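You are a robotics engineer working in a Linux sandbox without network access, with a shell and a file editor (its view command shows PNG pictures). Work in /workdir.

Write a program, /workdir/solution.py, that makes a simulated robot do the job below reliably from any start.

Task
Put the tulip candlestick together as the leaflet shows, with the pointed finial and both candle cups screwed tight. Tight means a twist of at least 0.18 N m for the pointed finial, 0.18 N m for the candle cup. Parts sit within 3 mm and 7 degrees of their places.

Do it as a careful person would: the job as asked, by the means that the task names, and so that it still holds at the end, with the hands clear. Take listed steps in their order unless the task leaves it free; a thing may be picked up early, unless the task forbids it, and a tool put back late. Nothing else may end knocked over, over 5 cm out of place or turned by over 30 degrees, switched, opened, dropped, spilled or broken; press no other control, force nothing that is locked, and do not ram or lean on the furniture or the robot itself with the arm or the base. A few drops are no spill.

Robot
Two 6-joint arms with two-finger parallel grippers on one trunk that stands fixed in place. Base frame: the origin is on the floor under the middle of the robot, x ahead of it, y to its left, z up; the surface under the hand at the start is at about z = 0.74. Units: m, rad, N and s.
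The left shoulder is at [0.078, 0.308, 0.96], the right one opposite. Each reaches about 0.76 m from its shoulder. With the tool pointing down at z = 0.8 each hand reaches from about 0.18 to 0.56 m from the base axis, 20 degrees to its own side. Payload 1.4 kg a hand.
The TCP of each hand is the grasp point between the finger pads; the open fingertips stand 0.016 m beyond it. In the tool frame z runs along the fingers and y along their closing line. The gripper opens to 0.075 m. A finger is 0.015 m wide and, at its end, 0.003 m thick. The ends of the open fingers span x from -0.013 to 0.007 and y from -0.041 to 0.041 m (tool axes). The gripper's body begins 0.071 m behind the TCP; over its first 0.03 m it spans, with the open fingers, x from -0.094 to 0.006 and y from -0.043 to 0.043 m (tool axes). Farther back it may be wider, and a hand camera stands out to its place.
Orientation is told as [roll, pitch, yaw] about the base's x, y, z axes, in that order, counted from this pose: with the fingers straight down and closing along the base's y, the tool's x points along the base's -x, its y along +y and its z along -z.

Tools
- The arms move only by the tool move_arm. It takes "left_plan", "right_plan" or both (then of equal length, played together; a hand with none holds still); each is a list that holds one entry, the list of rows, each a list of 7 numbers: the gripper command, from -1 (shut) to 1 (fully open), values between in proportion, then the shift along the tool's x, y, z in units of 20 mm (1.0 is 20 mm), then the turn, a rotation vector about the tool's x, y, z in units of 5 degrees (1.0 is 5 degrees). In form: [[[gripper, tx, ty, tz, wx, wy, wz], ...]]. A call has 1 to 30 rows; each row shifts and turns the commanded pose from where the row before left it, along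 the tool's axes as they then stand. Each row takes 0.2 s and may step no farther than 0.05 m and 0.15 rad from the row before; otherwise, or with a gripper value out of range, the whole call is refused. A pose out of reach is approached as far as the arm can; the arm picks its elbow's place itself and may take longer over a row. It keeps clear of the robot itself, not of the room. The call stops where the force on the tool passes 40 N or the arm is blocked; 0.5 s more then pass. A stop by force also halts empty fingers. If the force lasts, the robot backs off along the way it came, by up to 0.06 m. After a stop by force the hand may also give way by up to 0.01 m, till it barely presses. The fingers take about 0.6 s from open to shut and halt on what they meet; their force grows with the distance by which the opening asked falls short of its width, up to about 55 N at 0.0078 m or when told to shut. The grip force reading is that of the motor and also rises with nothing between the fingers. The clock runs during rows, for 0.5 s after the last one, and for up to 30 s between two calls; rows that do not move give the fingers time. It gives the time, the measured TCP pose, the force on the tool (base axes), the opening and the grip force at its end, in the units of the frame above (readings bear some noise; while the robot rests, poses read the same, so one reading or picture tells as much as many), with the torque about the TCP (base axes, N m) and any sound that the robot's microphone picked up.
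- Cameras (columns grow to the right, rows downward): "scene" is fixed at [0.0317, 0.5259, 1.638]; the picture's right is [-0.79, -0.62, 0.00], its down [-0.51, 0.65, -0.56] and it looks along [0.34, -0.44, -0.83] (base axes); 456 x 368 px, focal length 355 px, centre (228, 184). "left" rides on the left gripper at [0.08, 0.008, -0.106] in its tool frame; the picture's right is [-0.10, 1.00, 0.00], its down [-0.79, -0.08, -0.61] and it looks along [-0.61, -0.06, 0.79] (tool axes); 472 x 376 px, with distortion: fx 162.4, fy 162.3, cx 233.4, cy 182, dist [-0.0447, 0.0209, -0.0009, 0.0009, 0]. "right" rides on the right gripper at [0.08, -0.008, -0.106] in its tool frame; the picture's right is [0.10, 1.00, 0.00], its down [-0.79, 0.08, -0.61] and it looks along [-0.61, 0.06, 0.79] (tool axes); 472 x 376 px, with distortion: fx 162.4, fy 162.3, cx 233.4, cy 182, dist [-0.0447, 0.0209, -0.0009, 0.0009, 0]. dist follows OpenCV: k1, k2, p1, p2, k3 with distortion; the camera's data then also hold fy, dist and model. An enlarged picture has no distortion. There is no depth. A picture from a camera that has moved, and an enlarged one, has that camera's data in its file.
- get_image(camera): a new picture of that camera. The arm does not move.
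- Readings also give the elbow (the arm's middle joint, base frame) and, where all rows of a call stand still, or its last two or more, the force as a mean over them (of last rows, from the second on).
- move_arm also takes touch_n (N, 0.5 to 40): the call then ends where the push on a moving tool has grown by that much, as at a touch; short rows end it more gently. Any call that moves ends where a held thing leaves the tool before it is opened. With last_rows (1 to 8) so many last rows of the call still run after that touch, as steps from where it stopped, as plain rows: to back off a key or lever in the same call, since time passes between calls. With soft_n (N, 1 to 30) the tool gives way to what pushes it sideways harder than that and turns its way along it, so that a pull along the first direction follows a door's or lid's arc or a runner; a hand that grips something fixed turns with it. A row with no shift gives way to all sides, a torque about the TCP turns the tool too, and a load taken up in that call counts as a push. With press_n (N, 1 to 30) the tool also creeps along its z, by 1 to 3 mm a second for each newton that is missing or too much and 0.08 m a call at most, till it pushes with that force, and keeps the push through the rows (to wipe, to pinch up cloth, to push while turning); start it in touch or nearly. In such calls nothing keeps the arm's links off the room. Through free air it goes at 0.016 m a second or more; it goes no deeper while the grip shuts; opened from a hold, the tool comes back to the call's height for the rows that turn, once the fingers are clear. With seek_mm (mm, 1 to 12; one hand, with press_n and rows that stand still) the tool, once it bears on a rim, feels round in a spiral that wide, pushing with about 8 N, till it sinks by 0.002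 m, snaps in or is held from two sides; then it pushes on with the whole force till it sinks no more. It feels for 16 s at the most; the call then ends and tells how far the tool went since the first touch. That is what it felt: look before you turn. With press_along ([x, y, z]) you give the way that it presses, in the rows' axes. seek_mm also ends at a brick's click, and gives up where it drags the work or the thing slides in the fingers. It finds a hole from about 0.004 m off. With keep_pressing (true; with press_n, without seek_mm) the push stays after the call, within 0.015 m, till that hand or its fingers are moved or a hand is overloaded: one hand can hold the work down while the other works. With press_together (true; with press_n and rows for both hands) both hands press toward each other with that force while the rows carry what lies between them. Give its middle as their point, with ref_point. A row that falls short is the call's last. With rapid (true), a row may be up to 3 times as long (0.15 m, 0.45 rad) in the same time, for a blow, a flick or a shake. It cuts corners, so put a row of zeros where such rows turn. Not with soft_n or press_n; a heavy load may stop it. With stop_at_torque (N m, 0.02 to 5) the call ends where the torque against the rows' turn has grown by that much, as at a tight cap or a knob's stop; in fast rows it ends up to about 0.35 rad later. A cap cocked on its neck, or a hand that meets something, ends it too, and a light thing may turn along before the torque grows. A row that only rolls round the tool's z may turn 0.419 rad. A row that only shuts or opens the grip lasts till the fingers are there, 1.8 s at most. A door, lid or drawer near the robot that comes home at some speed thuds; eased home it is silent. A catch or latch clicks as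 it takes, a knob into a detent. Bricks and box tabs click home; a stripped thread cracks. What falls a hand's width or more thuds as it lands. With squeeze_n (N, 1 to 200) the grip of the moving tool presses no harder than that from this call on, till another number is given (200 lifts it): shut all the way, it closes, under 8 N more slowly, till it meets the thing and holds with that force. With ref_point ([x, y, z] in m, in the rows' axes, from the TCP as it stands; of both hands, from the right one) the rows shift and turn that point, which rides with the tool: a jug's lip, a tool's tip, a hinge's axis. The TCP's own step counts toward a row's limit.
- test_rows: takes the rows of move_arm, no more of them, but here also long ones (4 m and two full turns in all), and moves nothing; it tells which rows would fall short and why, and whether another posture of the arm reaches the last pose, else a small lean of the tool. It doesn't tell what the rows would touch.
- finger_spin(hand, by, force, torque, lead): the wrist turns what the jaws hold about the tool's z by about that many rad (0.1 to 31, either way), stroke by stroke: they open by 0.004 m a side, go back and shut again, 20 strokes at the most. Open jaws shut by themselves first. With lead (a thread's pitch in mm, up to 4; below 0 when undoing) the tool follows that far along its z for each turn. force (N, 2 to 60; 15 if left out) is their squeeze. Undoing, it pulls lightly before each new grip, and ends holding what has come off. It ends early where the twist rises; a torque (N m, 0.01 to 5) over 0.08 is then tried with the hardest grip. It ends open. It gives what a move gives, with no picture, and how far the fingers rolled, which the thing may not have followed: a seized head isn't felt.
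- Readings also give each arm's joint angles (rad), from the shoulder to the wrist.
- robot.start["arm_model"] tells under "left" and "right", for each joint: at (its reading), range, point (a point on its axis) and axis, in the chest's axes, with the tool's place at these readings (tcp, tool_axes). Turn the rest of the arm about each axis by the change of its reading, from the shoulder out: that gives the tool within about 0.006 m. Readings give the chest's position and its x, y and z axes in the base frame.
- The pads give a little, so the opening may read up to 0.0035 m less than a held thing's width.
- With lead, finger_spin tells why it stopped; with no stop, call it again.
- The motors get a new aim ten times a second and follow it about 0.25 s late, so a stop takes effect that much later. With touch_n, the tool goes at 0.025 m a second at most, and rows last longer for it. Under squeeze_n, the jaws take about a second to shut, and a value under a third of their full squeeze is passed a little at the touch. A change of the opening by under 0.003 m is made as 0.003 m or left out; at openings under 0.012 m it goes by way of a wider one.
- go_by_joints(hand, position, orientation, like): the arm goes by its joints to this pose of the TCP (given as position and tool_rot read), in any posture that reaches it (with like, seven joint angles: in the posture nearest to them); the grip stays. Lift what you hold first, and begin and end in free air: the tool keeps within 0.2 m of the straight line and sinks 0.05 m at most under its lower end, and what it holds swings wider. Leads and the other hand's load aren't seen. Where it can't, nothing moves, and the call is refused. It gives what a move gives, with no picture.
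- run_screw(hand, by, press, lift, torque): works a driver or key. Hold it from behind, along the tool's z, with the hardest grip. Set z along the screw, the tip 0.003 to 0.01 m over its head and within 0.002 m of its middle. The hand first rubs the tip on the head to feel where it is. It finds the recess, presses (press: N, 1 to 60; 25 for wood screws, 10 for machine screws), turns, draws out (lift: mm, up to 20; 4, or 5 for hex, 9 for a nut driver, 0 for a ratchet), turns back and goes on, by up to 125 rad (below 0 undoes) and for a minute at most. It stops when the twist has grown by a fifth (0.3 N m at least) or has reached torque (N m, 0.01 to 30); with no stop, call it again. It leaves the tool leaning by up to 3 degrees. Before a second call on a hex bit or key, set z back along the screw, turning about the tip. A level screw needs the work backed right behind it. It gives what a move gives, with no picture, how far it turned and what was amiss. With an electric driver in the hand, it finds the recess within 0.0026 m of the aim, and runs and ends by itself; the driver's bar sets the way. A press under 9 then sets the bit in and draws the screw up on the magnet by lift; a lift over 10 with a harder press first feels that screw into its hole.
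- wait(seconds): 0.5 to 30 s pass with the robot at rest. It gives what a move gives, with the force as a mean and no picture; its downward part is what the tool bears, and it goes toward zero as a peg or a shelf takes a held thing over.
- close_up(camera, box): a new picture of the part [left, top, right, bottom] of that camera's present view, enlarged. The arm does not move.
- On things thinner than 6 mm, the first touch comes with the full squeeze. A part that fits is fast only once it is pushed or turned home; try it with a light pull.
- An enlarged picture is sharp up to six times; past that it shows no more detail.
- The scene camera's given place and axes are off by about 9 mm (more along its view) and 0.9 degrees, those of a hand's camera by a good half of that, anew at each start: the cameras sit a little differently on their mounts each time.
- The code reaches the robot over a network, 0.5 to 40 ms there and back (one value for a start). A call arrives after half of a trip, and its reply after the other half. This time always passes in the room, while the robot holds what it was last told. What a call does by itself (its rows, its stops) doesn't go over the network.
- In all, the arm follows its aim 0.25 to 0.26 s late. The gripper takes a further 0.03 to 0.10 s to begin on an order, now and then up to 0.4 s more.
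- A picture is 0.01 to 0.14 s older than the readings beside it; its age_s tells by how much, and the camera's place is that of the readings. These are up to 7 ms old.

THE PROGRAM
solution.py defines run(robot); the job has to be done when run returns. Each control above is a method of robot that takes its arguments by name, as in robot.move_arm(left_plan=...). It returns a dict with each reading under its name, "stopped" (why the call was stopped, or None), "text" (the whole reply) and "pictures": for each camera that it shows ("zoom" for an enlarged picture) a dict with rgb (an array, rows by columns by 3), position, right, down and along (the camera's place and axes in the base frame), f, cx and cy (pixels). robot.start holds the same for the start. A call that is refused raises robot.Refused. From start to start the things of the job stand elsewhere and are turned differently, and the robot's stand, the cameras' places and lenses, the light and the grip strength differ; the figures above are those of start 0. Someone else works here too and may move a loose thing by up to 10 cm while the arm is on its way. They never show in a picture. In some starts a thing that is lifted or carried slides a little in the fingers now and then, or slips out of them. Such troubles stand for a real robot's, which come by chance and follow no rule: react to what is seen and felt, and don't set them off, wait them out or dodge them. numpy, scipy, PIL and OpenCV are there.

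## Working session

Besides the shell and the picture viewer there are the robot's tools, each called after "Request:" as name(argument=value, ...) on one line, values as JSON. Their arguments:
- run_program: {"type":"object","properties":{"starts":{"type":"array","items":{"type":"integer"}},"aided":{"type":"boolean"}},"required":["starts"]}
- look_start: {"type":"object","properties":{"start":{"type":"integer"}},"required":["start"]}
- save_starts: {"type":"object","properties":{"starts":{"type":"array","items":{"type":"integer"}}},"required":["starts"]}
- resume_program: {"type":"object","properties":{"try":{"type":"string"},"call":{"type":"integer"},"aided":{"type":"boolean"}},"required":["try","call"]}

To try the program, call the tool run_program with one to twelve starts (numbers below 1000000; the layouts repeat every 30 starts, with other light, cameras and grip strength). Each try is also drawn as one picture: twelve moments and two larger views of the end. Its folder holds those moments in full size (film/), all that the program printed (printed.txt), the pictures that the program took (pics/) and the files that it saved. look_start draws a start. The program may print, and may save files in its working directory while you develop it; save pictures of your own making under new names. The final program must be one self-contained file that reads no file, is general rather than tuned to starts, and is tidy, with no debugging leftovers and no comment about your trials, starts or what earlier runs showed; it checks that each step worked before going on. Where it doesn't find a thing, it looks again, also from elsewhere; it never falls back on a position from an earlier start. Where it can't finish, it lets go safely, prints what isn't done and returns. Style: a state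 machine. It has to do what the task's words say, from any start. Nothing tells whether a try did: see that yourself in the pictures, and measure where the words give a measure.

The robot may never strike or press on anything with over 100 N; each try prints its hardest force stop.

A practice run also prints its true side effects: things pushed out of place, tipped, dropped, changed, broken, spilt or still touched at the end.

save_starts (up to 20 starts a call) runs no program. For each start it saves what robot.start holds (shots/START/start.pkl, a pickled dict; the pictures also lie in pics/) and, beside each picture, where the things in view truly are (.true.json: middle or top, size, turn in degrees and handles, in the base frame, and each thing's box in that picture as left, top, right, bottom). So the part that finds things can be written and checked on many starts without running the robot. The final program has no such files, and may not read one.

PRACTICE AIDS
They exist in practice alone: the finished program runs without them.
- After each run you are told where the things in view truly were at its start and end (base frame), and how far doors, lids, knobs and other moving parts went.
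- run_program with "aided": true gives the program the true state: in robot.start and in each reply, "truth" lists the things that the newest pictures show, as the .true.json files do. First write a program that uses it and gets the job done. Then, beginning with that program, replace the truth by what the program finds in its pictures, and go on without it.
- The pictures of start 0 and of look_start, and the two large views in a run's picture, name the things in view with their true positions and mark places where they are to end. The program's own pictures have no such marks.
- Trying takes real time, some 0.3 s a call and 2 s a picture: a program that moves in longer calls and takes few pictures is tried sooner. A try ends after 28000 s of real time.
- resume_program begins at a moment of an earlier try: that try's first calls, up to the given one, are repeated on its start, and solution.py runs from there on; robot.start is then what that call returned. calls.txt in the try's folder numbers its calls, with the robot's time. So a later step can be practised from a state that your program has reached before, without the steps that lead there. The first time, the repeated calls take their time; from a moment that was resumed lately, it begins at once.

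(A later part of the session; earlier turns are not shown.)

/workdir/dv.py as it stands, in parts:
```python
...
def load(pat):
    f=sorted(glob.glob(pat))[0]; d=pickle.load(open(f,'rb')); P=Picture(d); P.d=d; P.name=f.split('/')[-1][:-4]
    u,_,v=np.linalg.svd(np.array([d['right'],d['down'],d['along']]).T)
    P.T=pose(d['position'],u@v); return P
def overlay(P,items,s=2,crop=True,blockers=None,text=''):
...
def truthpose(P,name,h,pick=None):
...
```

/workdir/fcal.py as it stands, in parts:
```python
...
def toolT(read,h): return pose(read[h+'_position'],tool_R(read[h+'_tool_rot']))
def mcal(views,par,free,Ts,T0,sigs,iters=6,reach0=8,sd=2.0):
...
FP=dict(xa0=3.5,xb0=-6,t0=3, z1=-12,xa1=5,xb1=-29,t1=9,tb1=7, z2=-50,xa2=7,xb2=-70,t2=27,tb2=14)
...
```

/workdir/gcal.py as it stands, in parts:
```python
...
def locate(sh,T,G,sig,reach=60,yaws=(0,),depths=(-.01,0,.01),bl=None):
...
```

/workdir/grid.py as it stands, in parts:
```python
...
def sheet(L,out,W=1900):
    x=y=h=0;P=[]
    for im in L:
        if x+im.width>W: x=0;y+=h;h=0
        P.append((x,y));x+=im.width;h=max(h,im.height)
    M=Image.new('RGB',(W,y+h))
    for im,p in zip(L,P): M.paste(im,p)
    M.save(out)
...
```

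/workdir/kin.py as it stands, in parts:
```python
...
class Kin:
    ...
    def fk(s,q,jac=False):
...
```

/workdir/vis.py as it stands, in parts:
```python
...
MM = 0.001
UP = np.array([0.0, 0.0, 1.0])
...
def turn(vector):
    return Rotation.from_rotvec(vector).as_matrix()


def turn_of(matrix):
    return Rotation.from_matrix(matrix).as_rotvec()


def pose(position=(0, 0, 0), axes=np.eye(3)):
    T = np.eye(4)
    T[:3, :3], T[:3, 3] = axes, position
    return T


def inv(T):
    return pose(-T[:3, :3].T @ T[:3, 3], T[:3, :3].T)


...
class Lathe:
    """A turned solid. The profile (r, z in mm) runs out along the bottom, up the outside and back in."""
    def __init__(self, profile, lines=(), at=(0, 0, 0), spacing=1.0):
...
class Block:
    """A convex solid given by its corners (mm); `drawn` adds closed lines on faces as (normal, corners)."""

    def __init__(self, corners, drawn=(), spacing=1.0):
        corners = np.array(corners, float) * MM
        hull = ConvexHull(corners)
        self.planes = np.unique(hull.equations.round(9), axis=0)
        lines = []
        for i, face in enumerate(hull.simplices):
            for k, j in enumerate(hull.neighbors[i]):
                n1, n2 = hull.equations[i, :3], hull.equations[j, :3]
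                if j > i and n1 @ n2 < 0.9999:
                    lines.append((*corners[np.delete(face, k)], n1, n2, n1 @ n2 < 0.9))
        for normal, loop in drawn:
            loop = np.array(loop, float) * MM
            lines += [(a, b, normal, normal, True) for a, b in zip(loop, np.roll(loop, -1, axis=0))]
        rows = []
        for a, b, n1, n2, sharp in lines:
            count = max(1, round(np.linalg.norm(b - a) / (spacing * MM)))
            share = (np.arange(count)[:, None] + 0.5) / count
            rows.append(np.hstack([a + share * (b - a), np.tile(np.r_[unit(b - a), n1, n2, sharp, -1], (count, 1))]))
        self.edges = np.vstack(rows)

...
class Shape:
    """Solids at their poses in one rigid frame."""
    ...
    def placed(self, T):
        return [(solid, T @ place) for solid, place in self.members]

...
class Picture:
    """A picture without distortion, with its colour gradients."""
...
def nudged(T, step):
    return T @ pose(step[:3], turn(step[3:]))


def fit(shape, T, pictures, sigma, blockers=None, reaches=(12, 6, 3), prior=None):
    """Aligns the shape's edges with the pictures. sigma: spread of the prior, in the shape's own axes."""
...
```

View /workdir/tmp/a.png

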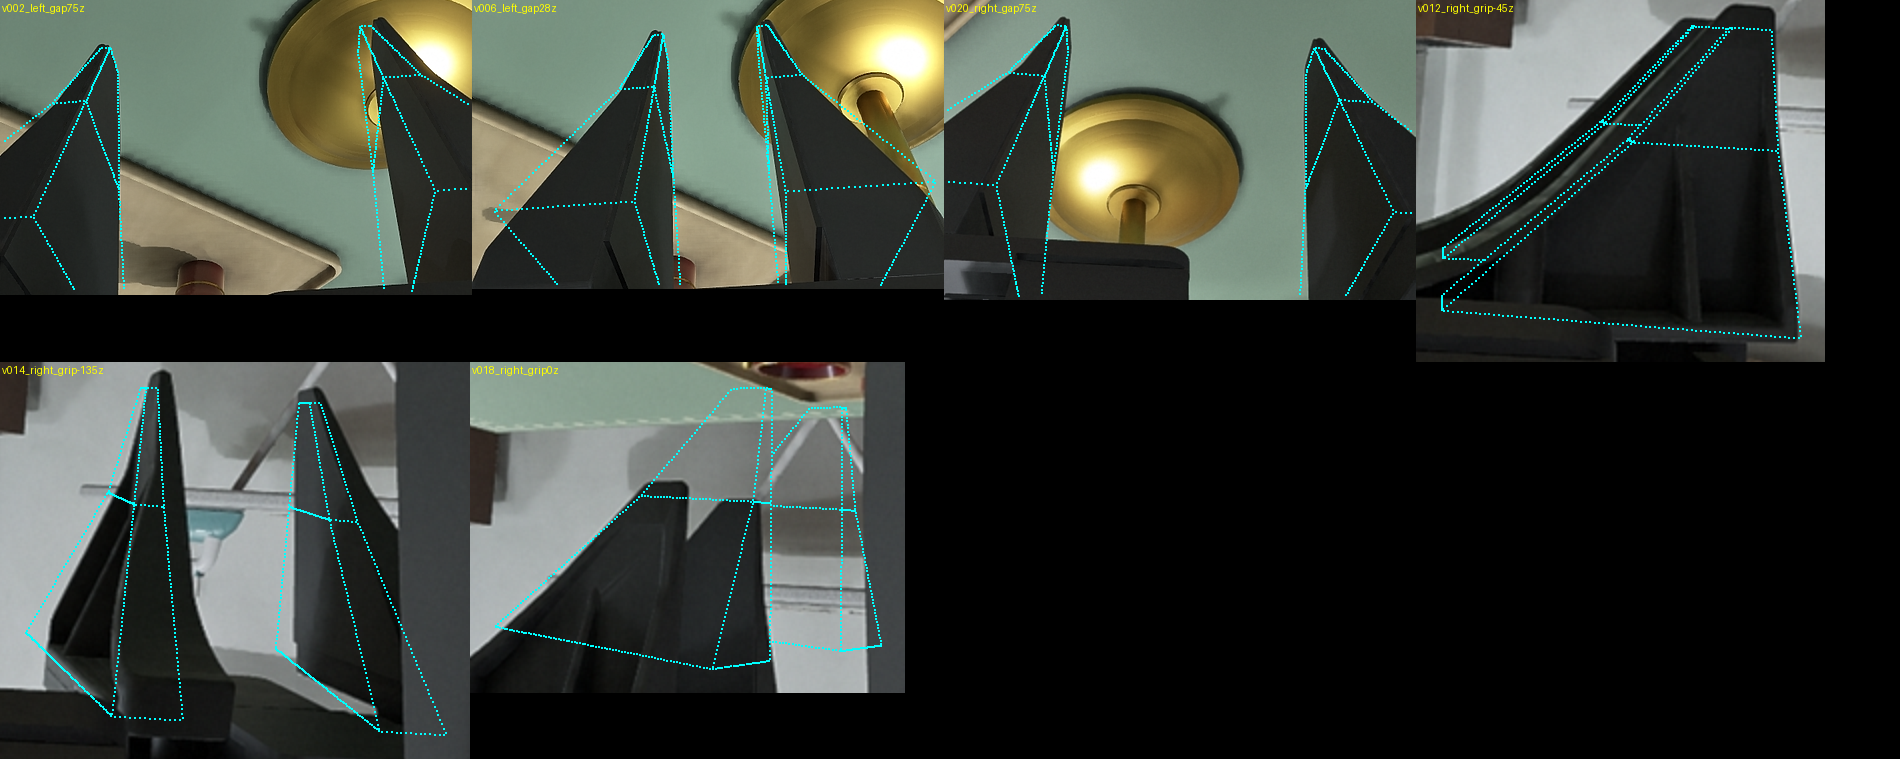

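```bash
cd /workdir; python3 - <<'EOF'
s=open('vis.py').read()
s=s.replace("def __init__(self, corners, drawn=(), spacing=1.0):","def __init__(self, corners, drawn=(), spacing=1.0, creases=True):").replace("n1, n2, n1 @ n2 < 0.9))","n1, n2, creases and n1 @ n2 < 0.9))")
open('vis.py','w').write(s)
s=open('fcal.py').read()
i=s.index('FP=dict');s=s[:i]+'''FP=dict(xa0=3.5,xb0=-5,t0=2.5, z1=-8,xa1=4.5,xb1=-22,t1=7,tb1=6,i1=0.2,j1=0.3, z2=-55,xa2=7,xb2=-68,t2=24,tb2=10,i2=1.5,j2=1.5)
def finger(p,sg):
    r0=[(p['xa0'],0,16),(p['xb0'],0,16),(p['xa0'],p['t0'],16),(p['xb0'],p['t0'],16)]
    r1=[(p['xa1'],p['i1'],p['z1']),(p['xb1'],p['j1'],p['z1']),(p['xa1'],p['t1'],p['z1']),(p['xb1'],p['tb1'],p['z1'])]
    r2=[(p['xa2'],p['i2'],p['z2']),(p['xb2'],p['j2'],p['z2']),(p['xa2'],p['t2'],p['z2']),(p['xb2'],p['tb2'],p['z2'])]
    return [Block(np.array(a)*[1,sg,1],creases=False,spacing=sp) for a,sp in ((r0+r1,0.5),(r1+r2,1.5))]
def fingers(p,gap): return Shape(*[(b,pose([0,sg*gap/2,0])) for sg in (1,-1) for b in finger(p,sg)])
if __name__=='__main__':
    from gcal import locate
    views=[];Ts=[];T0=[];sigs=[]
    def bld(gap): return lambda p: fingers(p,gap)
    for st in (0,17):
        for h in ('left','right'):
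            for i,f in enumerate(sorted(glob.glob(f'runs/015_start{st}/*_{h}_gap*z.pkl'))):
                P=load(f); rd=P.d['read']; g=rd[h+'_finger_gap']
                if i==0:
                    T=inv(P.T)@toolT(rd,h); T0.append(T); sigs.append([.003]*3+[.006]*3)
                    Ts.append(locate(fingers(FP,g),T,[P],sigs[-1],30,depths=(-.005,0,.005)))
                if g>0.02: views.append(([P],bld(g),len(Ts)-1,None))
    own=len(views)
    for st in (0,17):
        for f in sorted(glob.glob(f'runs/015_start{st}/*grip*z.pkl')):
            P=load(f); rd=P.d['read']; o=P.d['cam']; h='left' if o=='right' else 'right'; g=rd[h+'_finger_gap']
            k=(0 if st==0 else 2)+(o=='right'); bl=Shape(*fingers(FP,rd[o+'_finger_gap']).placed(Ts[k]))
            T=inv(P.T)@toolT(rd,h); sg=[.015]*3+[.05]*3
            T2=locate(fingers(FP,g),T,[P],sg,90,depths=(-.02,-.01,0,.01,.02),bl=bl)
            if fit(fingers(FP,g),T2,[P],sg,bl,reaches=(3,))[1]>0.3:
                T0.append(T);Ts.append(T2);sigs.append(sg);views.append(([P],bld(g),len(Ts)-1,bl))
    par=mcal(views,FP,[k for k in FP if k!='z2'],Ts,T0,sigs,iters=10,reach0=10,sd=3)
    print({k:round(float(v),1) for k,v in par.items()})
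    for k in range(4): d=inv(T0[k])@Ts[k]; print(d[:3,3]*1e3,np.degrees(turn_of(d[:3,:3])))
    sheet([overlay(G[0],[(b(par),Ts[k])],1 if i<own else 2,blockers=bl) for i,(G,b,k,bl) in enumerate(views) if i in (0,2,3,9,own,own+1,own+2,own+3,own+4)],'tmp/a.png')
'''
open('fcal.py','w').write(s)
EOF
time python3 fcal.py
```

```text
{'xa0': '6.37~0.93', 'xb0': '-4.14~0.94', 't0': '2.81~0.09', 'z1': '-5.52~0.26', 'xa1': '5.57~0.93', 'xb1': '-22.55~0.95', 't1': '6.84~0.12', 'tb1': '5.38~0.19', 'i1': '-0.65~0.09', 'j1': '0.01~0.05', 'xa2': '7.72~0.94', 'xb2': '-72.85~1.05', 't2': '24.22~0.17', 'tb2': '12.27~0.32', 'i2': '2.96~0.24', 'j2': '4.68~0.18'}
support [0.69 0.74 0.7  0.72 0.7  0.63 0.69 0.71 0.69 0.71 0.68 0.66 0.53 0.32 0.38 0.55 0.49 0.42 0.41 0.31 0.39 0.52 0.5  0.57 0.4  0.46 0.49 0.54]
{'xa0': 6.4, 'xb0': -4.1, 't0': 2.8, 'z1': -5.5, 'xa1': 5.6, 'xb1': -22.6, 't1': 6.8, 'tb1': 5.4, 'i1': -0.6, 'j1': 0.0, 'z2': -55.0, 'xa2': 7.7, 'xb2': -72.9, 't2': 24.2, 'tb2': 12.3, 'i2': 3.0, 'j2': 4.7}
[ 5.3623  1.8855 -3.6588] [-0.0534  0.2531 -0.6245]
[2.5206 2.647  6.9676] [ 0.258   0.2423 -0.2832]
[ 0.1689 -1.1765  2.0424] [-0.3039  0.1747 -0.1691]
[-8.6507 -2.0463  4.5715] [-0.0057 -0.4149  0.1969]
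real	0m26.260s
user	0m26.884s
sys	0m0.507s
```

View /workdir/tmp/a.png

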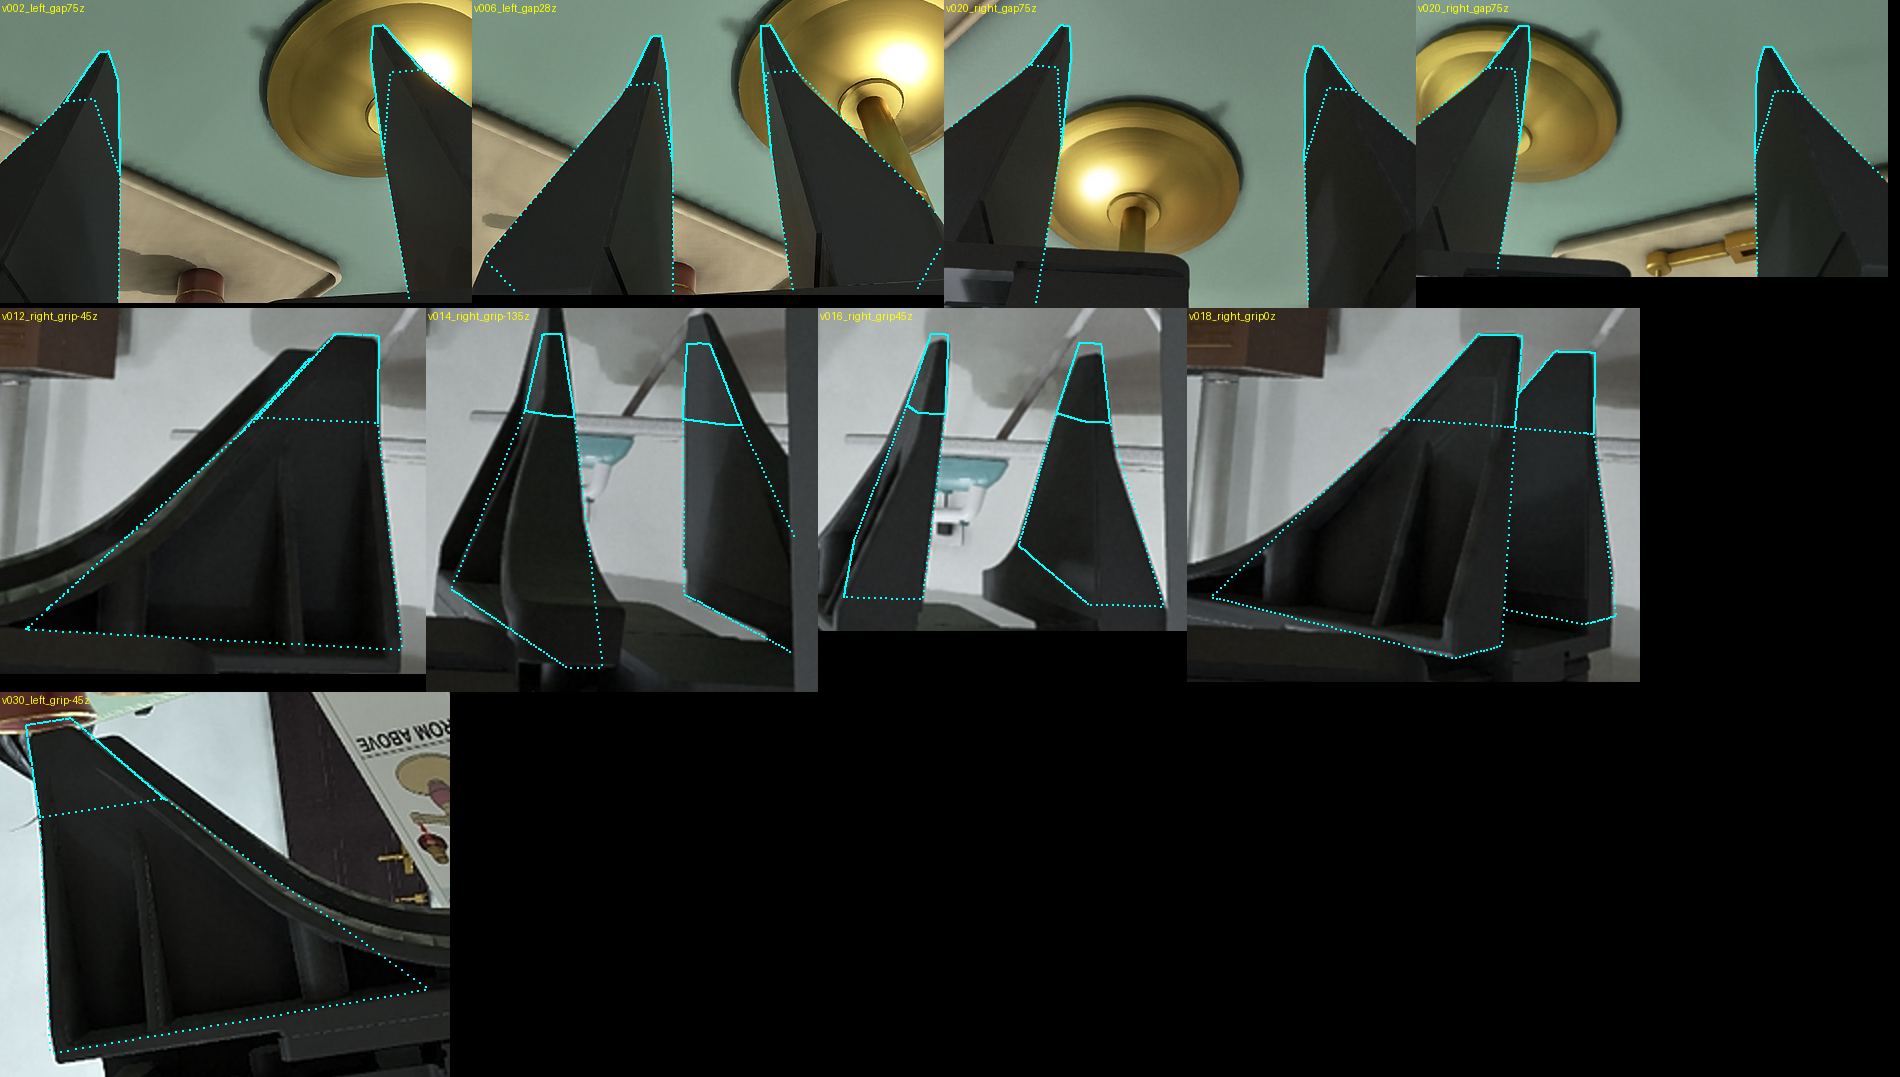

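```bash
cd /workdir; cat > t2.py <<'EOF'
from fcal import *
from gcal import locate
FP={'xa0': 6.4, 'xb0': -4.1, 't0': 2.8, 'z1': -5.5, 'xa1': 5.6, 'xb1': -22.6, 't1': 6.8, 'tb1': 5.4, 'i1': -0.6, 'j1': 0.0, 'z2': -55.0, 'xa2': 7.7, 'xb2': -72.9, 't2': 24.2, 'tb2': 12.3, 'i2': 3.0, 'j2': 4.7}
D={'left':[],'right':[]}
for s in range(30):
    st=pickle.load(open(f'shots/{s}/start.pkl','rb'))
    for h in D:
        d=st['pictures'][h]; P=Picture(d); u,_,v=np.linalg.svd(np.array([d['right'],d['down'],d['along']]).T); P.T=pose(d['position'],u@v)
        T=inv(P.T)@toolT(st,h); sh=fingers(FP,st[h+'_finger_gap']); sig=[.004]*3+[.006]*3
        T2=locate(sh,T,[P],sig,16,depths=(-.007,0,.007)); sup=fit(sh,T2,[P],sig,reaches=(3,))[1]
        e=inv(T)@T2; D[h].append(np.r_[e[:3,3]*1e3,np.degrees(turn_of(e[:3,:3])),sup])
        if s<3: print(h,inv(T)[:3,3]*1e3,np.degrees(turn_of(inv(T)[:3,:3])),d['f'],d['fy'],d['cx'],d['cy'],D[h][-1].round(1))
for h in D: print(h,np.mean(D[h],0),np.median(D[h],0),np.std(D[h],0),np.min(D[h],0),np.max(D[h],0),sep='\n')
EOF
python3 t2.py
```

```text
left [  79.4168    7.582  -105.5633] [-28.5569 -31.4703  91.7056] 162.4 162.3 233.4 182.0 [ 4.9  1.7 -2.8  0.1  0.2 -0.1  0.5]
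right [  79.9318   -8.0254 -106.2708] [-30.7092 -27.7985  81.0158] 162.4 162.3 233.4 182.0 [ 2.1  3.   7.9  0.2  0.2 -0.2  0.6]
left [  79.6599    7.9794 -105.507 ] [-28.5246 -31.399   91.9003] 162.4 162.3 233.4 182.0 [-5.7 -0.4  0.9 -0.3 -0.2  0.2  0.6]
right [  79.5238   -7.8944 -107.2857] [-30.5881 -27.7708  81.0809] 162.4 162.3 233.4 182.0 [ 10.4  -1.6 -11.3   0.1   0.4  -0.    0.6]
left [  79.2938    7.3846 -105.6816] [-28.3894 -31.2911  91.7329] 162.4 162.3 233.4 182.0 [-5.5  0.3 -0.2  0.3 -0.  -0.2  0.6]
right [  79.5136   -7.939  -106.817 ] [-30.5665 -27.6636  81.0167] 162.4 162.3 233.4 182.0 [-2.3 -2.4 -1.9  0.4  0.1 -0.2  0.6]
left
[ 0.5833 -0.4066 -1.6617 -0.0358 -0.0235  0.0238  0.6011]
[ 0.4624 -0.4068 -2.4176 -0.0553 -0.0354  0.0382  0.6087]
[4.448  2.7876 4.1242 0.1892 0.1303 0.138  0.0257]
[ -6.928   -5.7492 -10.1661  -0.3571  -0.2919  -0.3578   0.5399]
[13.4809  6.4816  6.7411  0.3843  0.2546  0.3053  0.6348]
right
[-0.0467  0.4835 -1.7591 -0.005   0.0111  0.0208  0.5699]
[ 0.7621 -0.2975 -1.8177  0.0179  0.0399  0.004   0.5633]
[4.3759 2.7843 4.7131 0.1884 0.1419 0.1352 0.0259]
[ -9.0316  -3.071  -11.3487  -0.5387  -0.2265  -0.1875   0.5314]
[10.4127  6.2536  7.914   0.4291  0.3968  0.3919  0.6366]
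```

```bash
cd /workdir; cat > models.py <<'EOF'
from vis import *


def box(x, y, z):
    return [(i * x / 2, j * y / 2, z) for i, j in ((1, 1), (-1, 1), (-1, -1), (1, -1))]


def rod(x0, x1):
    section = [(i * y, 7 + j * z) for i in (-1, 1) for j in (-1, 1) for y, z in ((4.9, 3.2), (2.2, 5.9))]
    return Block([(x, y, z) for x in (x0, x1) for y, z in section], spacing=2)


def stud(z0, z1, x=0):
    return Lathe([(0, z0), (2.85, z0), (2.85, z1 - 1), (2, z1), (0, z1)], at=(x, 0, 0), spacing=0.7)


def finger(side):
    tip = [(6.4, 0, 15), (-4.1, 0, 15), (6.4, 2.8, 15), (-4.1, 2.8, 15)]
    waist = [(5.6, -0.6, -6.5), (-22.6, 0, -6.5), (5.6, 6.8, -6.5), (-22.6, 5.4, -6.5)]
    root = [(7.7, 3, -56), (-72.9, 4.7, -56), (7.7, 24.2, -56), (-72.9, 12.3, -56)]
    return [Block(np.array(corners) * [1, side, 1], spacing=spacing, creases=False)
            for corners, spacing in ((tip + waist, 0.5), (waist + root, 1.5))]


FINGERS = {side: finger(side) for side in (-1, 1)}
PALM = Block([(x, y, z) for x in (-94, 10) for y in (-50, 50) for z in (-68, -110)])


def fingers(gap):
    return Shape(*[(block, pose([0, side * gap / 2, 0])) for side in FINGERS for block in FINGERS[side]])


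BASE = Lathe([(0, 0), (72, 0), (72, 6), (62, 10.8), (60, 11.6), (40, 20.5), (17.9, 25), (17.9, 26.4), (16.7, 28), (7.9, 28), (7.9, 94), (0, 94)],
             lines=(4,), spacing=2)
KEY = Block(box(12.8, 9, 94) + box(12.8, 9, 102.5) + box(10.1, 6.7, 106.5), spacing=0.6)
FOOT = Shape(BASE, KEY, stud(106.5, 120))
BOSS = [(0, 0), (10.5, 0), (12, 1.5), (12, 12.5), (10.5, 14), (0, 14)]
ARM = Shape(Block(box(33, 28, 0) + box(33, 28, 14), drawn=[(UP, box(14.4, 10.4, 14))]), rod(16.5, 74), rod(-16.5, -74),
            Lathe(BOSS, at=(85, 0, 0)), Lathe(BOSS, at=(-85, 0, 0)), stud(14, 36, 85), stud(14, 36, -85))
BALL = Shape(Lathe([(10.3, 0), (15.9, 0), (20.4, 4.2), (23.3, 9.2), (24.9, 15.2), (25.8, 20.3), (26.4, 21), (25.8, 21.7), (24.9, 26.8),
                    (23.3, 32.8), (20.4, 37.8), (15.9, 42), (10.3, 42), (8.5, 39.5), (8.5, 2.5)]))
COLLAR = Shape(Lathe([(10.3, 0), (15.5, 0), (16, 1.2), (16, 3.8), (14.6, 6), (15.3, 9), (16, 12), (15.3, 15), (14.6, 18), (16, 19.8),
                      (16, 24), (10.4, 24), (8.5, 21.5), (8.5, 2.5)]))
FINIAL = Shape(Lathe([(3.3, 0), (13, 0), (13, 15), (15, 20), (15, 28), (9.9, 35.8), (2, 44), (0, 44), (0, 16), (2.9, 16), (2.9, 1)]))
DISH = Shape(Lathe([(3.4, 0), (19.5, 0), (29, 7.3), (29, 16), (26, 16), (25, 7.5), (3.4, 7.5)]))
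CUP = Shape(Lathe([(3.3, 0), (11.5, 0), (11.9, 14), (19, 14.9), (20.5, 16.3), (20.5, 18), (15.5, 18.5), (15.6, 32), (13.9, 40), (10.9, 40),
                   (9.5, 38), (9.5, 21), (0, 21), (0, 18), (2.9, 18), (2.9, 1)]))
CANDLE = Shape(Lathe([(0, 0), (8.5, 0), (9, 1.3), (9, 58), (4, 64), (0, 64)]))
SHADE = Shape(Lathe([(17, 0), (20, 0), (19.8, 20.5), (20.7, 21.4), (26.2, 33), (29.5, 41.3), (30, 49), (27.8, 57.7), (25.4, 68), (24.7, 76.7),
                     (26, 85.4), (29.3, 91.7), (27, 92), (22.3, 77), (27, 50), (16.5, 22), (16.5, 1)]))
SH=dict(foot=(FOOT,120),ball=(BALL,42),collar=(COLLAR,24),arm=(ARM,36),finial=(FINIAL,44),dish=(DISH,16),cup=(CUP,40),candle=(CANDLE,64),shade=(SHADE,92))
EOF
cat > footcal.py <<'EOF'
from fcal import mcal,toolT
from dv import *
from gcal import locate
import models as M
from models import *
def mount(run,h):
    P=load(f'{run}/*_{h}_gap75z.pkl'); rd=P.d['read']; T=inv(P.T)@toolT(rd,h)
    return locate(fingers(rd[h+'_finger_gap']),T,[P],[.004]*3+[.006]*3,45,depths=(-.008,0,.008))
def blk(Tm,rd,h): return Shape(*fingers(rd[h+'_finger_gap']+0*.001).placed(Tm),(PALM,Tm))
PAR=dict(z1=6,r2=62,z2=10.8,r3=60,z3=11.6,z4=20.5,z4b=16,z4c=23,r5=17.9,z5=25,z6=26.4,r7=16.7,z7=28,rs=7.9,zk=94,kx=12.8,ky=9,zt=102.5,tx=10.1,ty=6.7,zu=106.5,top=120)
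def build(p):
    B=Lathe([(0,0),(72,0),(72,p['z1']),(p['r2'],p['z2']),(p['r3'],p['z3']),(50,p['z4b']),(40,p['z4']),(29,p['z4c']),(p['r5'],p['z5']),(p['r5'],p['z6']),(p['r7'],p['z7']),(p['rs'],p['z7']),(p['rs'],p['zk']),(0,p['zk'])],lines=(4,),spacing=2)
    K=Block(box(p['kx'],p['ky'],p['zk'])+box(p['kx'],p['ky'],p['zt'])+box(p['tx'],p['ty'],p['zu']),spacing=0.6)
    return Shape(B,K,stud(p['zu'],p['top']))
if __name__=='__main__':
    views=[];Ts=[];T0=[];sigs=[]
    for st in (0,17):
        run=f'runs/015_start{st}'
        for h in ('left','right'):
            Tm=mount(run,h)
            for f in sorted(glob.glob(f'{run}/*_{h}_footz.pkl')):
                P=load(f); bl=blk(Tm,P.d['read'],h); T=inv(P.T)@truthpose(P,'foot',0.12); sg=[.015]*3+[.06,.06,.06]
                T2=locate(FOOT,T,[P],sg,70,depths=(-.015,0,.015),bl=bl)
                if fit(FOOT,T2,[P],sg,bl,reaches=(3,))[1]>0.3: T0.append(T);Ts.append(T2);sigs.append(sg);views.append(([P],build,len(Ts)-1,bl))
    print(len(views))
    par=mcal(views,PAR,[k for k in PAR if k!='top'],Ts,T0,sigs,iters=7,reach0=5,sd=1.5)
    print({k:round(float(v),1) for k,v in par.items()})
    sheet([overlay(G[0],[(b(par),Ts[k])],2,blockers=bl) for i,(G,b,k,bl) in enumerate(views) if i in (0,2,3,6,12,25)],'tmp/a.png')
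EOF
time python3 footcal.py
```

```text
36
{'z1': '5.95~0.06', 'r2': '62.00~1.36', 'z2': '10.78~0.67', 'r3': '60.43~0.04', 'z3': '10.83~0.07', 'z4': '20.47~1.50', 'z4b': '16.45~0.17', 'z4c': '23.00~1.50', 'r5': '17.73~0.09', 'z5': '23.18~0.14', 'z6': '24.03~0.54', 'r7': '17.00~0.06', 'z7': '25.72~0.09', 'rs': '7.78~0.04', 'zk': '92.84~0.13', 'kx': '12.67~0.12', 'ky': '9.19~0.13', 'zt': '101.61~0.30', 'tx': '10.11~0.21', 'ty': '6.35~0.22', 'zu': '105.05~0.10'}
support [0.61 0.66 0.66 0.65 0.73 0.55 0.56 0.65 0.68 0.59 0.63 0.62 0.65 0.55 0.69 0.66 0.55 0.65 0.56 0.61 0.62 0.59 0.71 0.52 0.55 0.65 0.65 0.58 0.63 0.63 0.59 0.53 0.69
 0.62 0.57 0.66]
{'z1': 5.9, 'r2': 62.0, 'z2': 10.8, 'r3': 60.4, 'z3': 10.8, 'z4': 20.5, 'z4b': 16.4, 'z4c': 23.0, 'r5': 17.7, 'z5': 23.2, 'z6': 24.0, 'r7': 17.0, 'z7': 25.7, 'rs': 7.8, 'zk': 92.8, 'kx': 12.7, 'ky': 9.2, 'zt': 101.6, 'tx': 10.1, 'ty': 6.4, 'zu': 105.1, 'top': 120.0}
real	0m25.740s
user	0m25.984s
sys	0m0.572s
```

View /workdir/tmp/a.png

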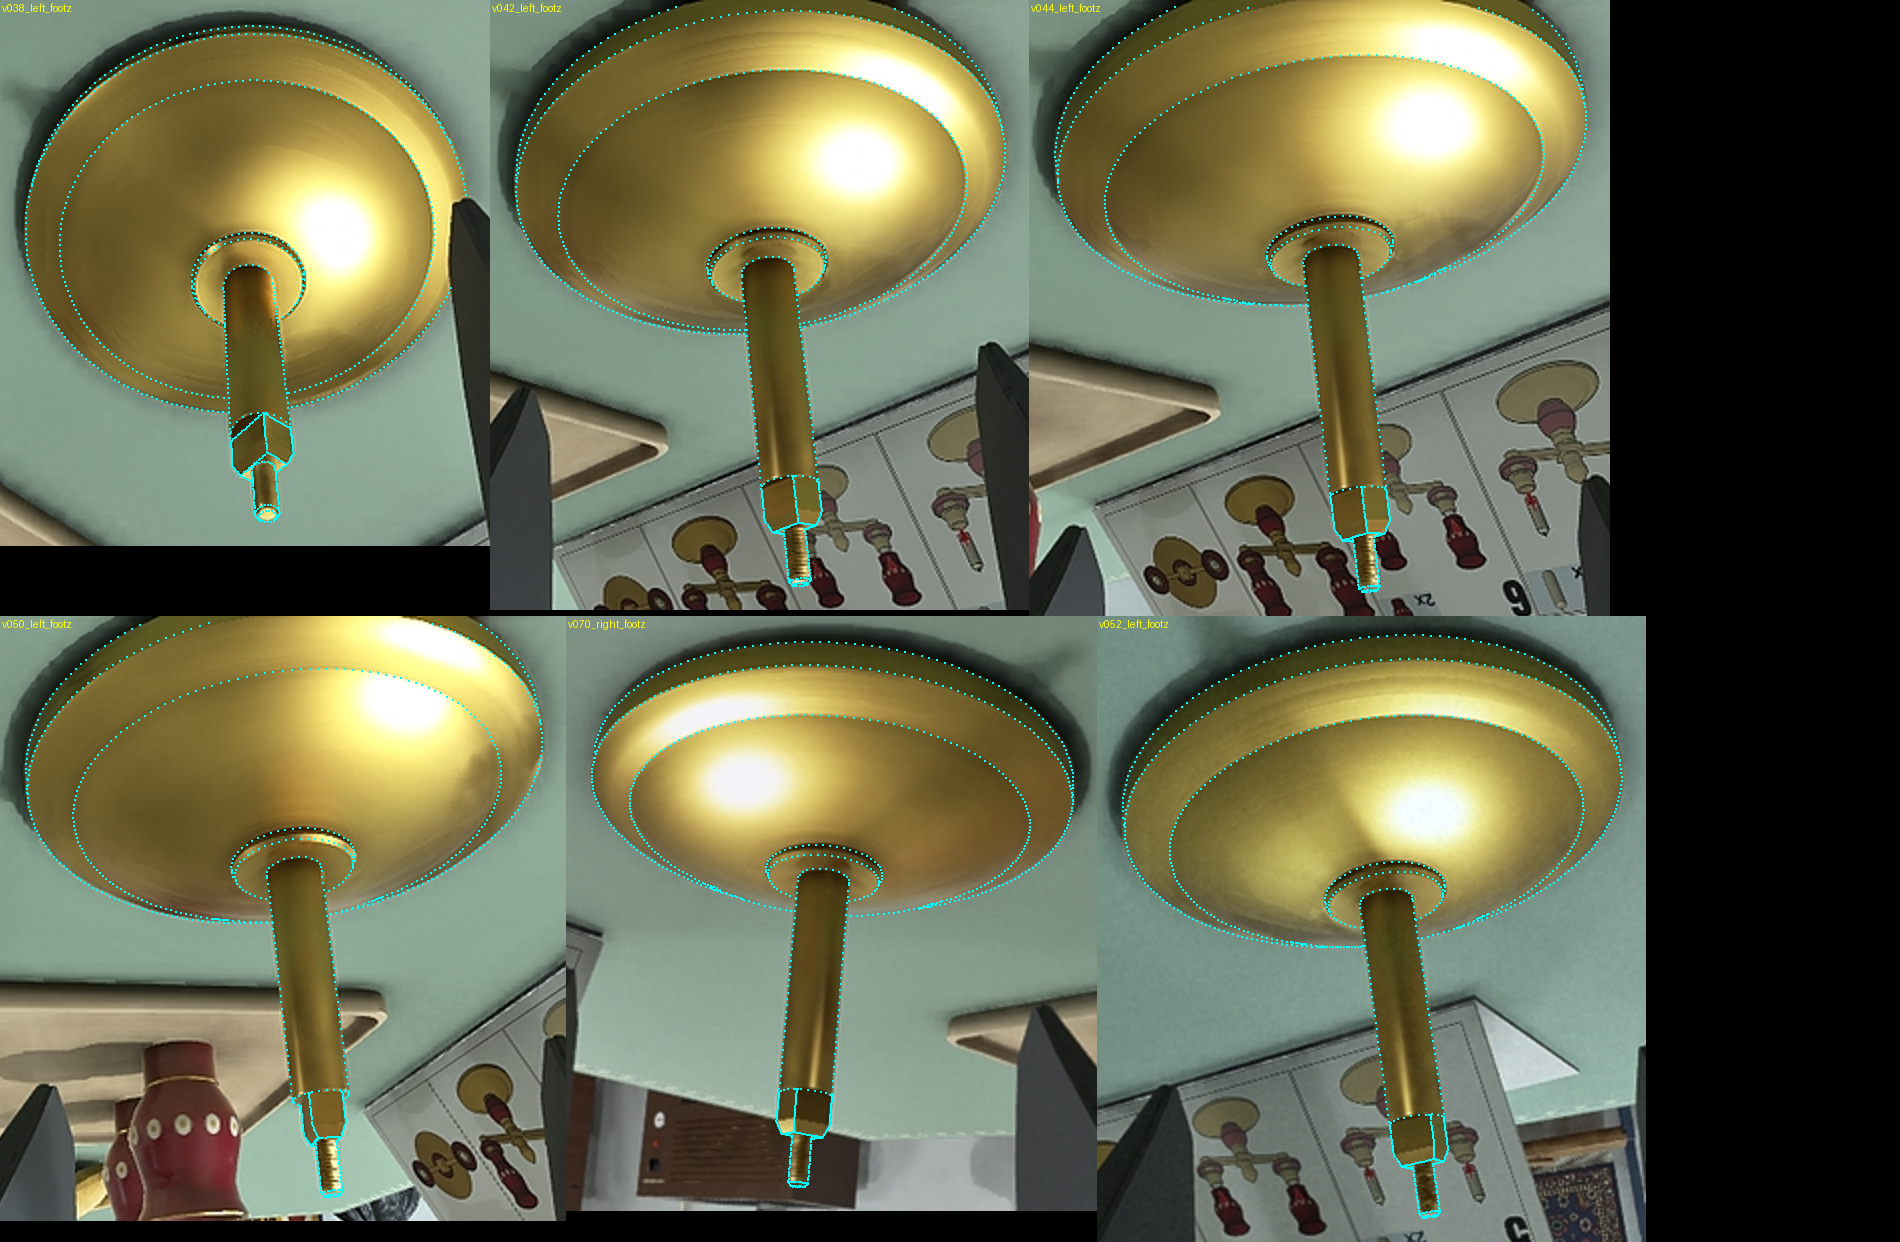

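```bash
cd /workdir; cat > t3.py <<'EOF'
from footcal import *
PAR.update({'z1': 5.9, 'r2': 62.0, 'z2': 10.8, 'r3': 60.4, 'z3': 10.8, 'z4': 20.5, 'z4b': 16.4, 'z4c': 23.0, 'r5': 17.7, 'z5': 23.2, 'z6': 24.0, 'r7': 17.0, 'z7': 25.7, 'rs': 7.8, 'zk': 92.8, 'kx': 12.7, 'ky': 9.2, 'zt': 101.6, 'tx': 10.1, 'ty': 6.4, 'zu': 105.1, 'top': 119.5})
views=[];Ts=[];T0=[];sigs=[];meta=[];others=[];F=build(PAR)
for st in (0,17):
    run=f'runs/015_start{st}'
    for h in ('left','right'):
        Tm=mount(run,h)
        for name in ('foot','ball','cup'):
          for f in sorted(glob.glob(f'{run}/*_{h}_{name}z.pkl')):
            P=load(f); W=load(f'{run}/v{int(P.name[1:4])-1:03d}*.pkl'); sh,H=SH[name]; sh=F if name=='foot' else sh
            bl=blk(Tm,P.d['read'],h); Tw=truthpose(P,name,H*MM); T=inv(P.T)@Tw; sg=[.015]*3+[.06,.06,.06]
            T2=locate(sh,T,[P,W],sg,70,depths=(-.015,0,.015),bl=bl)
            m=dict(st=st,h=h,name=name,Tm=Tm,Tw=Tw,read=P.d['read'],Tc=P.T)
            if name=='foot': T0.append(T);Ts.append(T2);sigs.append(sg);views.append(([P,W],build,len(Ts)-1,bl));meta.append(m)
            else: m['T'],m['sup'],m['H']=fit(sh,T2,[P,W],sg,bl,reaches=(3,),prior=T); others.append(m)
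par=mcal(views,PAR,[k for k in PAR if k not in('r2','z4','z4c')],Ts,T0,sigs,iters=6,reach0=3,sd=1.5)
print({k:round(float(v),1) for k,v in par.items()}); F=build(par)
for m,(G,_,k,bl) in zip(meta,views): m['T'],m['sup'],m['H']=fit(F,Ts[k],G,sigs[k],bl,reaches=(3,),prior=T0[k])
pickle.dump(meta+others,open('tmp/obs.pkl','wb'))
EOF
python3 t3.py; cat > t4.py <<'EOF'
from dv import *
from kin import Kin
from fcal import toolT
from scipy.optimize import least_squares
O=pickle.load(open('tmp/obs.pkl','rb'))
for st in (0,17):
  s0=pickle.load(open(f'shots/{st}/start.pkl','rb'))
  for h in ('left','right'):
    K=Kin(s0,h); L=[m for m in O if m['st']==st and m['h']==h and m['sup']>0.3]
    for m in L: m['q']=np.array(m['read'][h+'_joint angles'])[K.idx]
    def FK(q): return pose(*K.fk(q))
    print(st,h,len(L),'fk-read mm',np.abs([(FK(m['q'])-toolT(m['read'],h))[:3,3] for m in L]).max(0)*1e3,'cam in tool std',np.std([(inv(toolT(m['read'],h))@m['Tc'])[:3,3] for m in L],0)*1e3,np.std([(inv(FK(m['q']))@m['Tc'])[:3,3] for m in L],0)*1e3)
    def errs(x):
        out=[]
        for m in L:
            Tt=FK(m['q']+x[:6])@inv(FK(m['q']))@toolT(m['read'],h)
            Tw=pose([0,0,x[12]])@m['Tw'] if m['name']=='foot' else m['Tw']
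            Tp=inv(Tt@inv(nudged(m['Tm'],x[6:12])))@Tw
            if m['name']!='foot':
                d=inv(m['T'])@Tp; Tp=Tp@pose(axes=turn([0,0,-turn_of(d[:3,:3])[2]]))
            d=inv(m['T'])@Tp; out.append(np.r_[d[:3,3],turn_of(d[:3,:3])])
        return np.array(out)
    W=[np.linalg.cholesky(np.linalg.inv(np.linalg.inv(m['H'])+np.diag([.001]*3+[.005,.005,.02])**2)).T for m in L]
    def res(x): return np.r_[np.hstack([w@e for w,e in zip(W,errs(x))]),x[:6]/0.05,x[6:9]/0.0007,x[9:12]/0.006,x[12]/.002]
    r=least_squares(res,np.zeros(13)); sc=np.r_[[1e3]*3,[57.3]*3]
    print('  before rms',(np.sqrt((errs(np.zeros(13))**2).mean(0))*sc).round(1),'after',(np.sqrt((errs(r.x)**2).mean(0))*sc).round(1),'dq deg',np.degrees(r.x[:6]).round(1),'mount',(r.x[6:12]*sc).round(1),'z',r.x[12]*1e3)
    if st==0 and h=='right' or st==17 and h=='left':
        for m,e in zip(L,errs(r.x)): print('    ',m['name'],m['q'].round(2),(e*sc).round(1),round(m['sup'],2))
EOF
python3 t4.py
```

```text
{'z1': '5.96~0.07', 'z2': '12.14~0.07', 'r3': '60.48~0.04', 'z3': '10.64~0.08', 'z4b': '17.84~0.13', 'r5': '17.82~0.09', 'z5': '23.03~0.14', 'z6': '23.63~0.65', 'r7': '17.07~0.06', 'z7': '25.73~0.10', 'rs': '7.80~0.04', 'zk': '92.69~0.14', 'kx': '12.70~0.12', 'ky': '9.23~0.14', 'zt': '101.40~0.33', 'tx': '10.15~0.21', 'ty': '6.46~0.22', 'zu': '104.96~0.12', 'top': '119.42~0.13'}
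support [0.5  0.53 0.61 0.64 0.6  0.45 0.55 0.66 0.59 0.48 0.5  0.59 0.63 0.47 0.58 0.66 0.53 0.57 0.46 0.5  0.58 0.59 0.59 0.43 0.53 0.65 0.57 0.48 0.5  0.61 0.58 0.45 0.59
 0.62 0.55 0.57]
{'z1': 6.0, 'r2': 62.0, 'z2': 12.1, 'r3': 60.5, 'z3': 10.6, 'z4': 20.5, 'z4b': 17.8, 'z4c': 23.0, 'r5': 17.8, 'z5': 23.0, 'z6': 23.6, 'r7': 17.1, 'z7': 25.7, 'rs': 7.8, 'zk': 92.7, 'kx': 12.7, 'ky': 9.2, 'zt': 101.4, 'tx': 10.2, 'ty': 6.5, 'zu': 105.0, 'top': 119.4}
0 left 13 fk-read mm [0.7258 0.4633 0.696 ] cam in tool std [0.4116 0.1689 0.1591] [0.4297 0.2223 0.2483]
  before rms [2.9 1.7 2.8 0.8 1.1 1.1] after [1.3 1.1 0.6 0.5 0.4 1.2] dq deg [-0.4  0.   0.4 -0.3 -0.8 -3. ] mount [ 0.3  0.7  0.2 -0.1 -0.  -0.2] z 0.9897762183136402
0 right 13 fk-read mm [0.3785 0.6566 0.5513] cam in tool std [0.2193 0.2521 0.3827] [0.1784 0.2625 0.2482]
  before rms [18.  12.7 16.7  4.4  2.4  1.1] after [2.2 3.5 3.8 0.4 0.3 0.7] dq deg [-1.7  3.  -2.3  4.1 -0.8 -2.4] mount [ 0.4  0.2 -0.   0.  -0.2 -0. ] z -1.2143436863932675
     foot [ 0.71  0.86  0.9   1.36  1.57 -0.  ] [-1.9  4.1  7.4  0.3 -0.2  0.4] 0.51
     foot [ 0.71  0.66  1.24  0.99  1.57 -0.  ] [-0.7 -0.4  3.  -0.2 -0.4  0.6] 0.54
     foot [0.71 0.36 1.98 0.2  1.58 0.  ] [ 0.5 -2.4 -2.  -0.6 -0.4  0.5] 0.61
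     foot [ 0.7   0.12  2.38 -0.22  1.58  0.  ] [ 0.6 -3.1 -6.1 -0.5 -0.2  0.8] 0.64
     foot [ 0.51  0.68  1.21  1.07  1.27 -1.04] [-2.5  0.2  4.4 -0.1 -0.1  1.1] 0.48
     foot [0.9  0.71 1.18 1.1  1.86 1.03] [ 1.8  1.9  2.6 -0.1 -0.4  1.2] 0.61
     foot [0.98 0.34 2.02 0.19 2.1  0.64] [ 5.   1.  -3.4 -0.4 -0.2 -0.9] 0.66
     foot [ 0.42  0.31  2.04  0.17  1.04 -0.63] [-2.6 -3.2 -1.  -0.5 -0.1  1.3] 0.55
     foot [ 0.7   0.11  1.89  0.62  1.57 -0.  ] [-0.  -3.5 -3.8 -0.1  0.  -0. ] 0.59
     cup [0.42 0.09 2.19 0.85 1.56 0.  ] [ 0.2  5.4  1.1  0.6  0.3 -0. ] 0.71
     cup [ 0.51  0.04  2.26  0.85  1.57 -1.29] [ 2.1  5.2 -0.8  0.   0.7 -0. ] 0.61
     cup [0.33 0.03 2.27 0.85 1.57 1.3 ] [-2.3  5.3 -0.3  0.4 -0.2 -0. ] 0.66
     cup [ 0.24 -0.28  2.58  0.58  1.36 -0.67] [-2.4  3.8 -5.7  0.1  0.3 -0. ] 0.69
17 left 13 fk-read mm [0.452  0.6973 0.6482] cam in tool std [0.3916 0.3867 0.2264] [0.4494 0.3984 0.1735]
  before rms [7.3 1.6 5.8 0.7 2.1 1.5] after [2.4 3.  1.6 0.4 0.5 1.1] dq deg [-0.2  0.8 -0.4  0.8  0.2 -2.6] mount [ 0.3  0.8  0.8  0.3 -0.2 -0.2] z 0.8511420374429066
     foot [ 0.62  0.87  0.88  1.38  1.57 -0.01] [1.8 2.9 3.4 0.3 0.1 0.7] 0.49
     foot [ 0.61  0.67  1.23  0.99  1.57 -0.  ] [-0.8  0.5  0.8  0.1  0.4  0.7] 0.52
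     foot [0.61 0.36 1.97 0.2  1.57 0.  ] [-1.4  0.2 -1.1 -0.1  0.5  0.4] 0.6
     foot [ 0.61  0.13  2.37 -0.21  1.57  0.  ] [-1.6 -0.6 -2.5 -0.2  0.5 -0.1] 0.59
     foot [0.8  0.69 1.18 1.09 1.87 1.03] [-1.7  3.6  2.2  0.5  0.1  1.5] 0.61
     foot [ 0.42  0.7   1.18  1.09  1.27 -1.03] [-1.6  1.6  0.9 -0.1  0.9  1.9] 0.44
     foot [ 0.34  0.34  2.02  0.19  1.05 -0.64] [-0.1 -1.1 -2.1 -0.3  0.7 -2.6] 0.55
     foot [0.88 0.34 2.02 0.19 2.09 0.62] [-1.1  1.8 -0.   0.2  0.2  0.6] 0.64
     foot [0.61 0.11 1.89 0.62 1.57 0.01] [-3.   1.4 -1.2  0.1  0.3  0.9] 0.58
     ball [-0.39  0.36  1.85  0.94  1.58 -0.01] [ 3.8  5.2  0.1  0.9 -0.2  0. ] 0.82
     ball [-0.46  0.32  1.93  0.91  1.58  1.32] [ 3.8  4.4 -0.1  0.5  0.9  0. ] 0.69
     ball [-0.33  0.31  1.94  0.9   1.57 -1.32] [ 4.1  4.9  0.3  0.4 -0.6  0. ] 0.7
     ball [-0.27  0.04  2.3   0.53  1.78  0.61] [ 2.5  3.5 -1.1  0.7 -0.2  0. ] 0.67
17 right 13 fk-read mm [0.5774 0.6429 0.5447] cam in tool std [0.5229 0.5679 0.2476] [0.5695 0.6275 0.2944]
  before rms [4.4 5.1 5.3 2.6 1.2 0.7] after [1.  0.9 2.1 0.4 0.2 1.4] dq deg [ 1.  -1.7  1.9 -2.5  0.9 -1.9] mount [-0.5 -0.2  2.5 -0.2 -0.4  0.1] z 4.867051512661579
```

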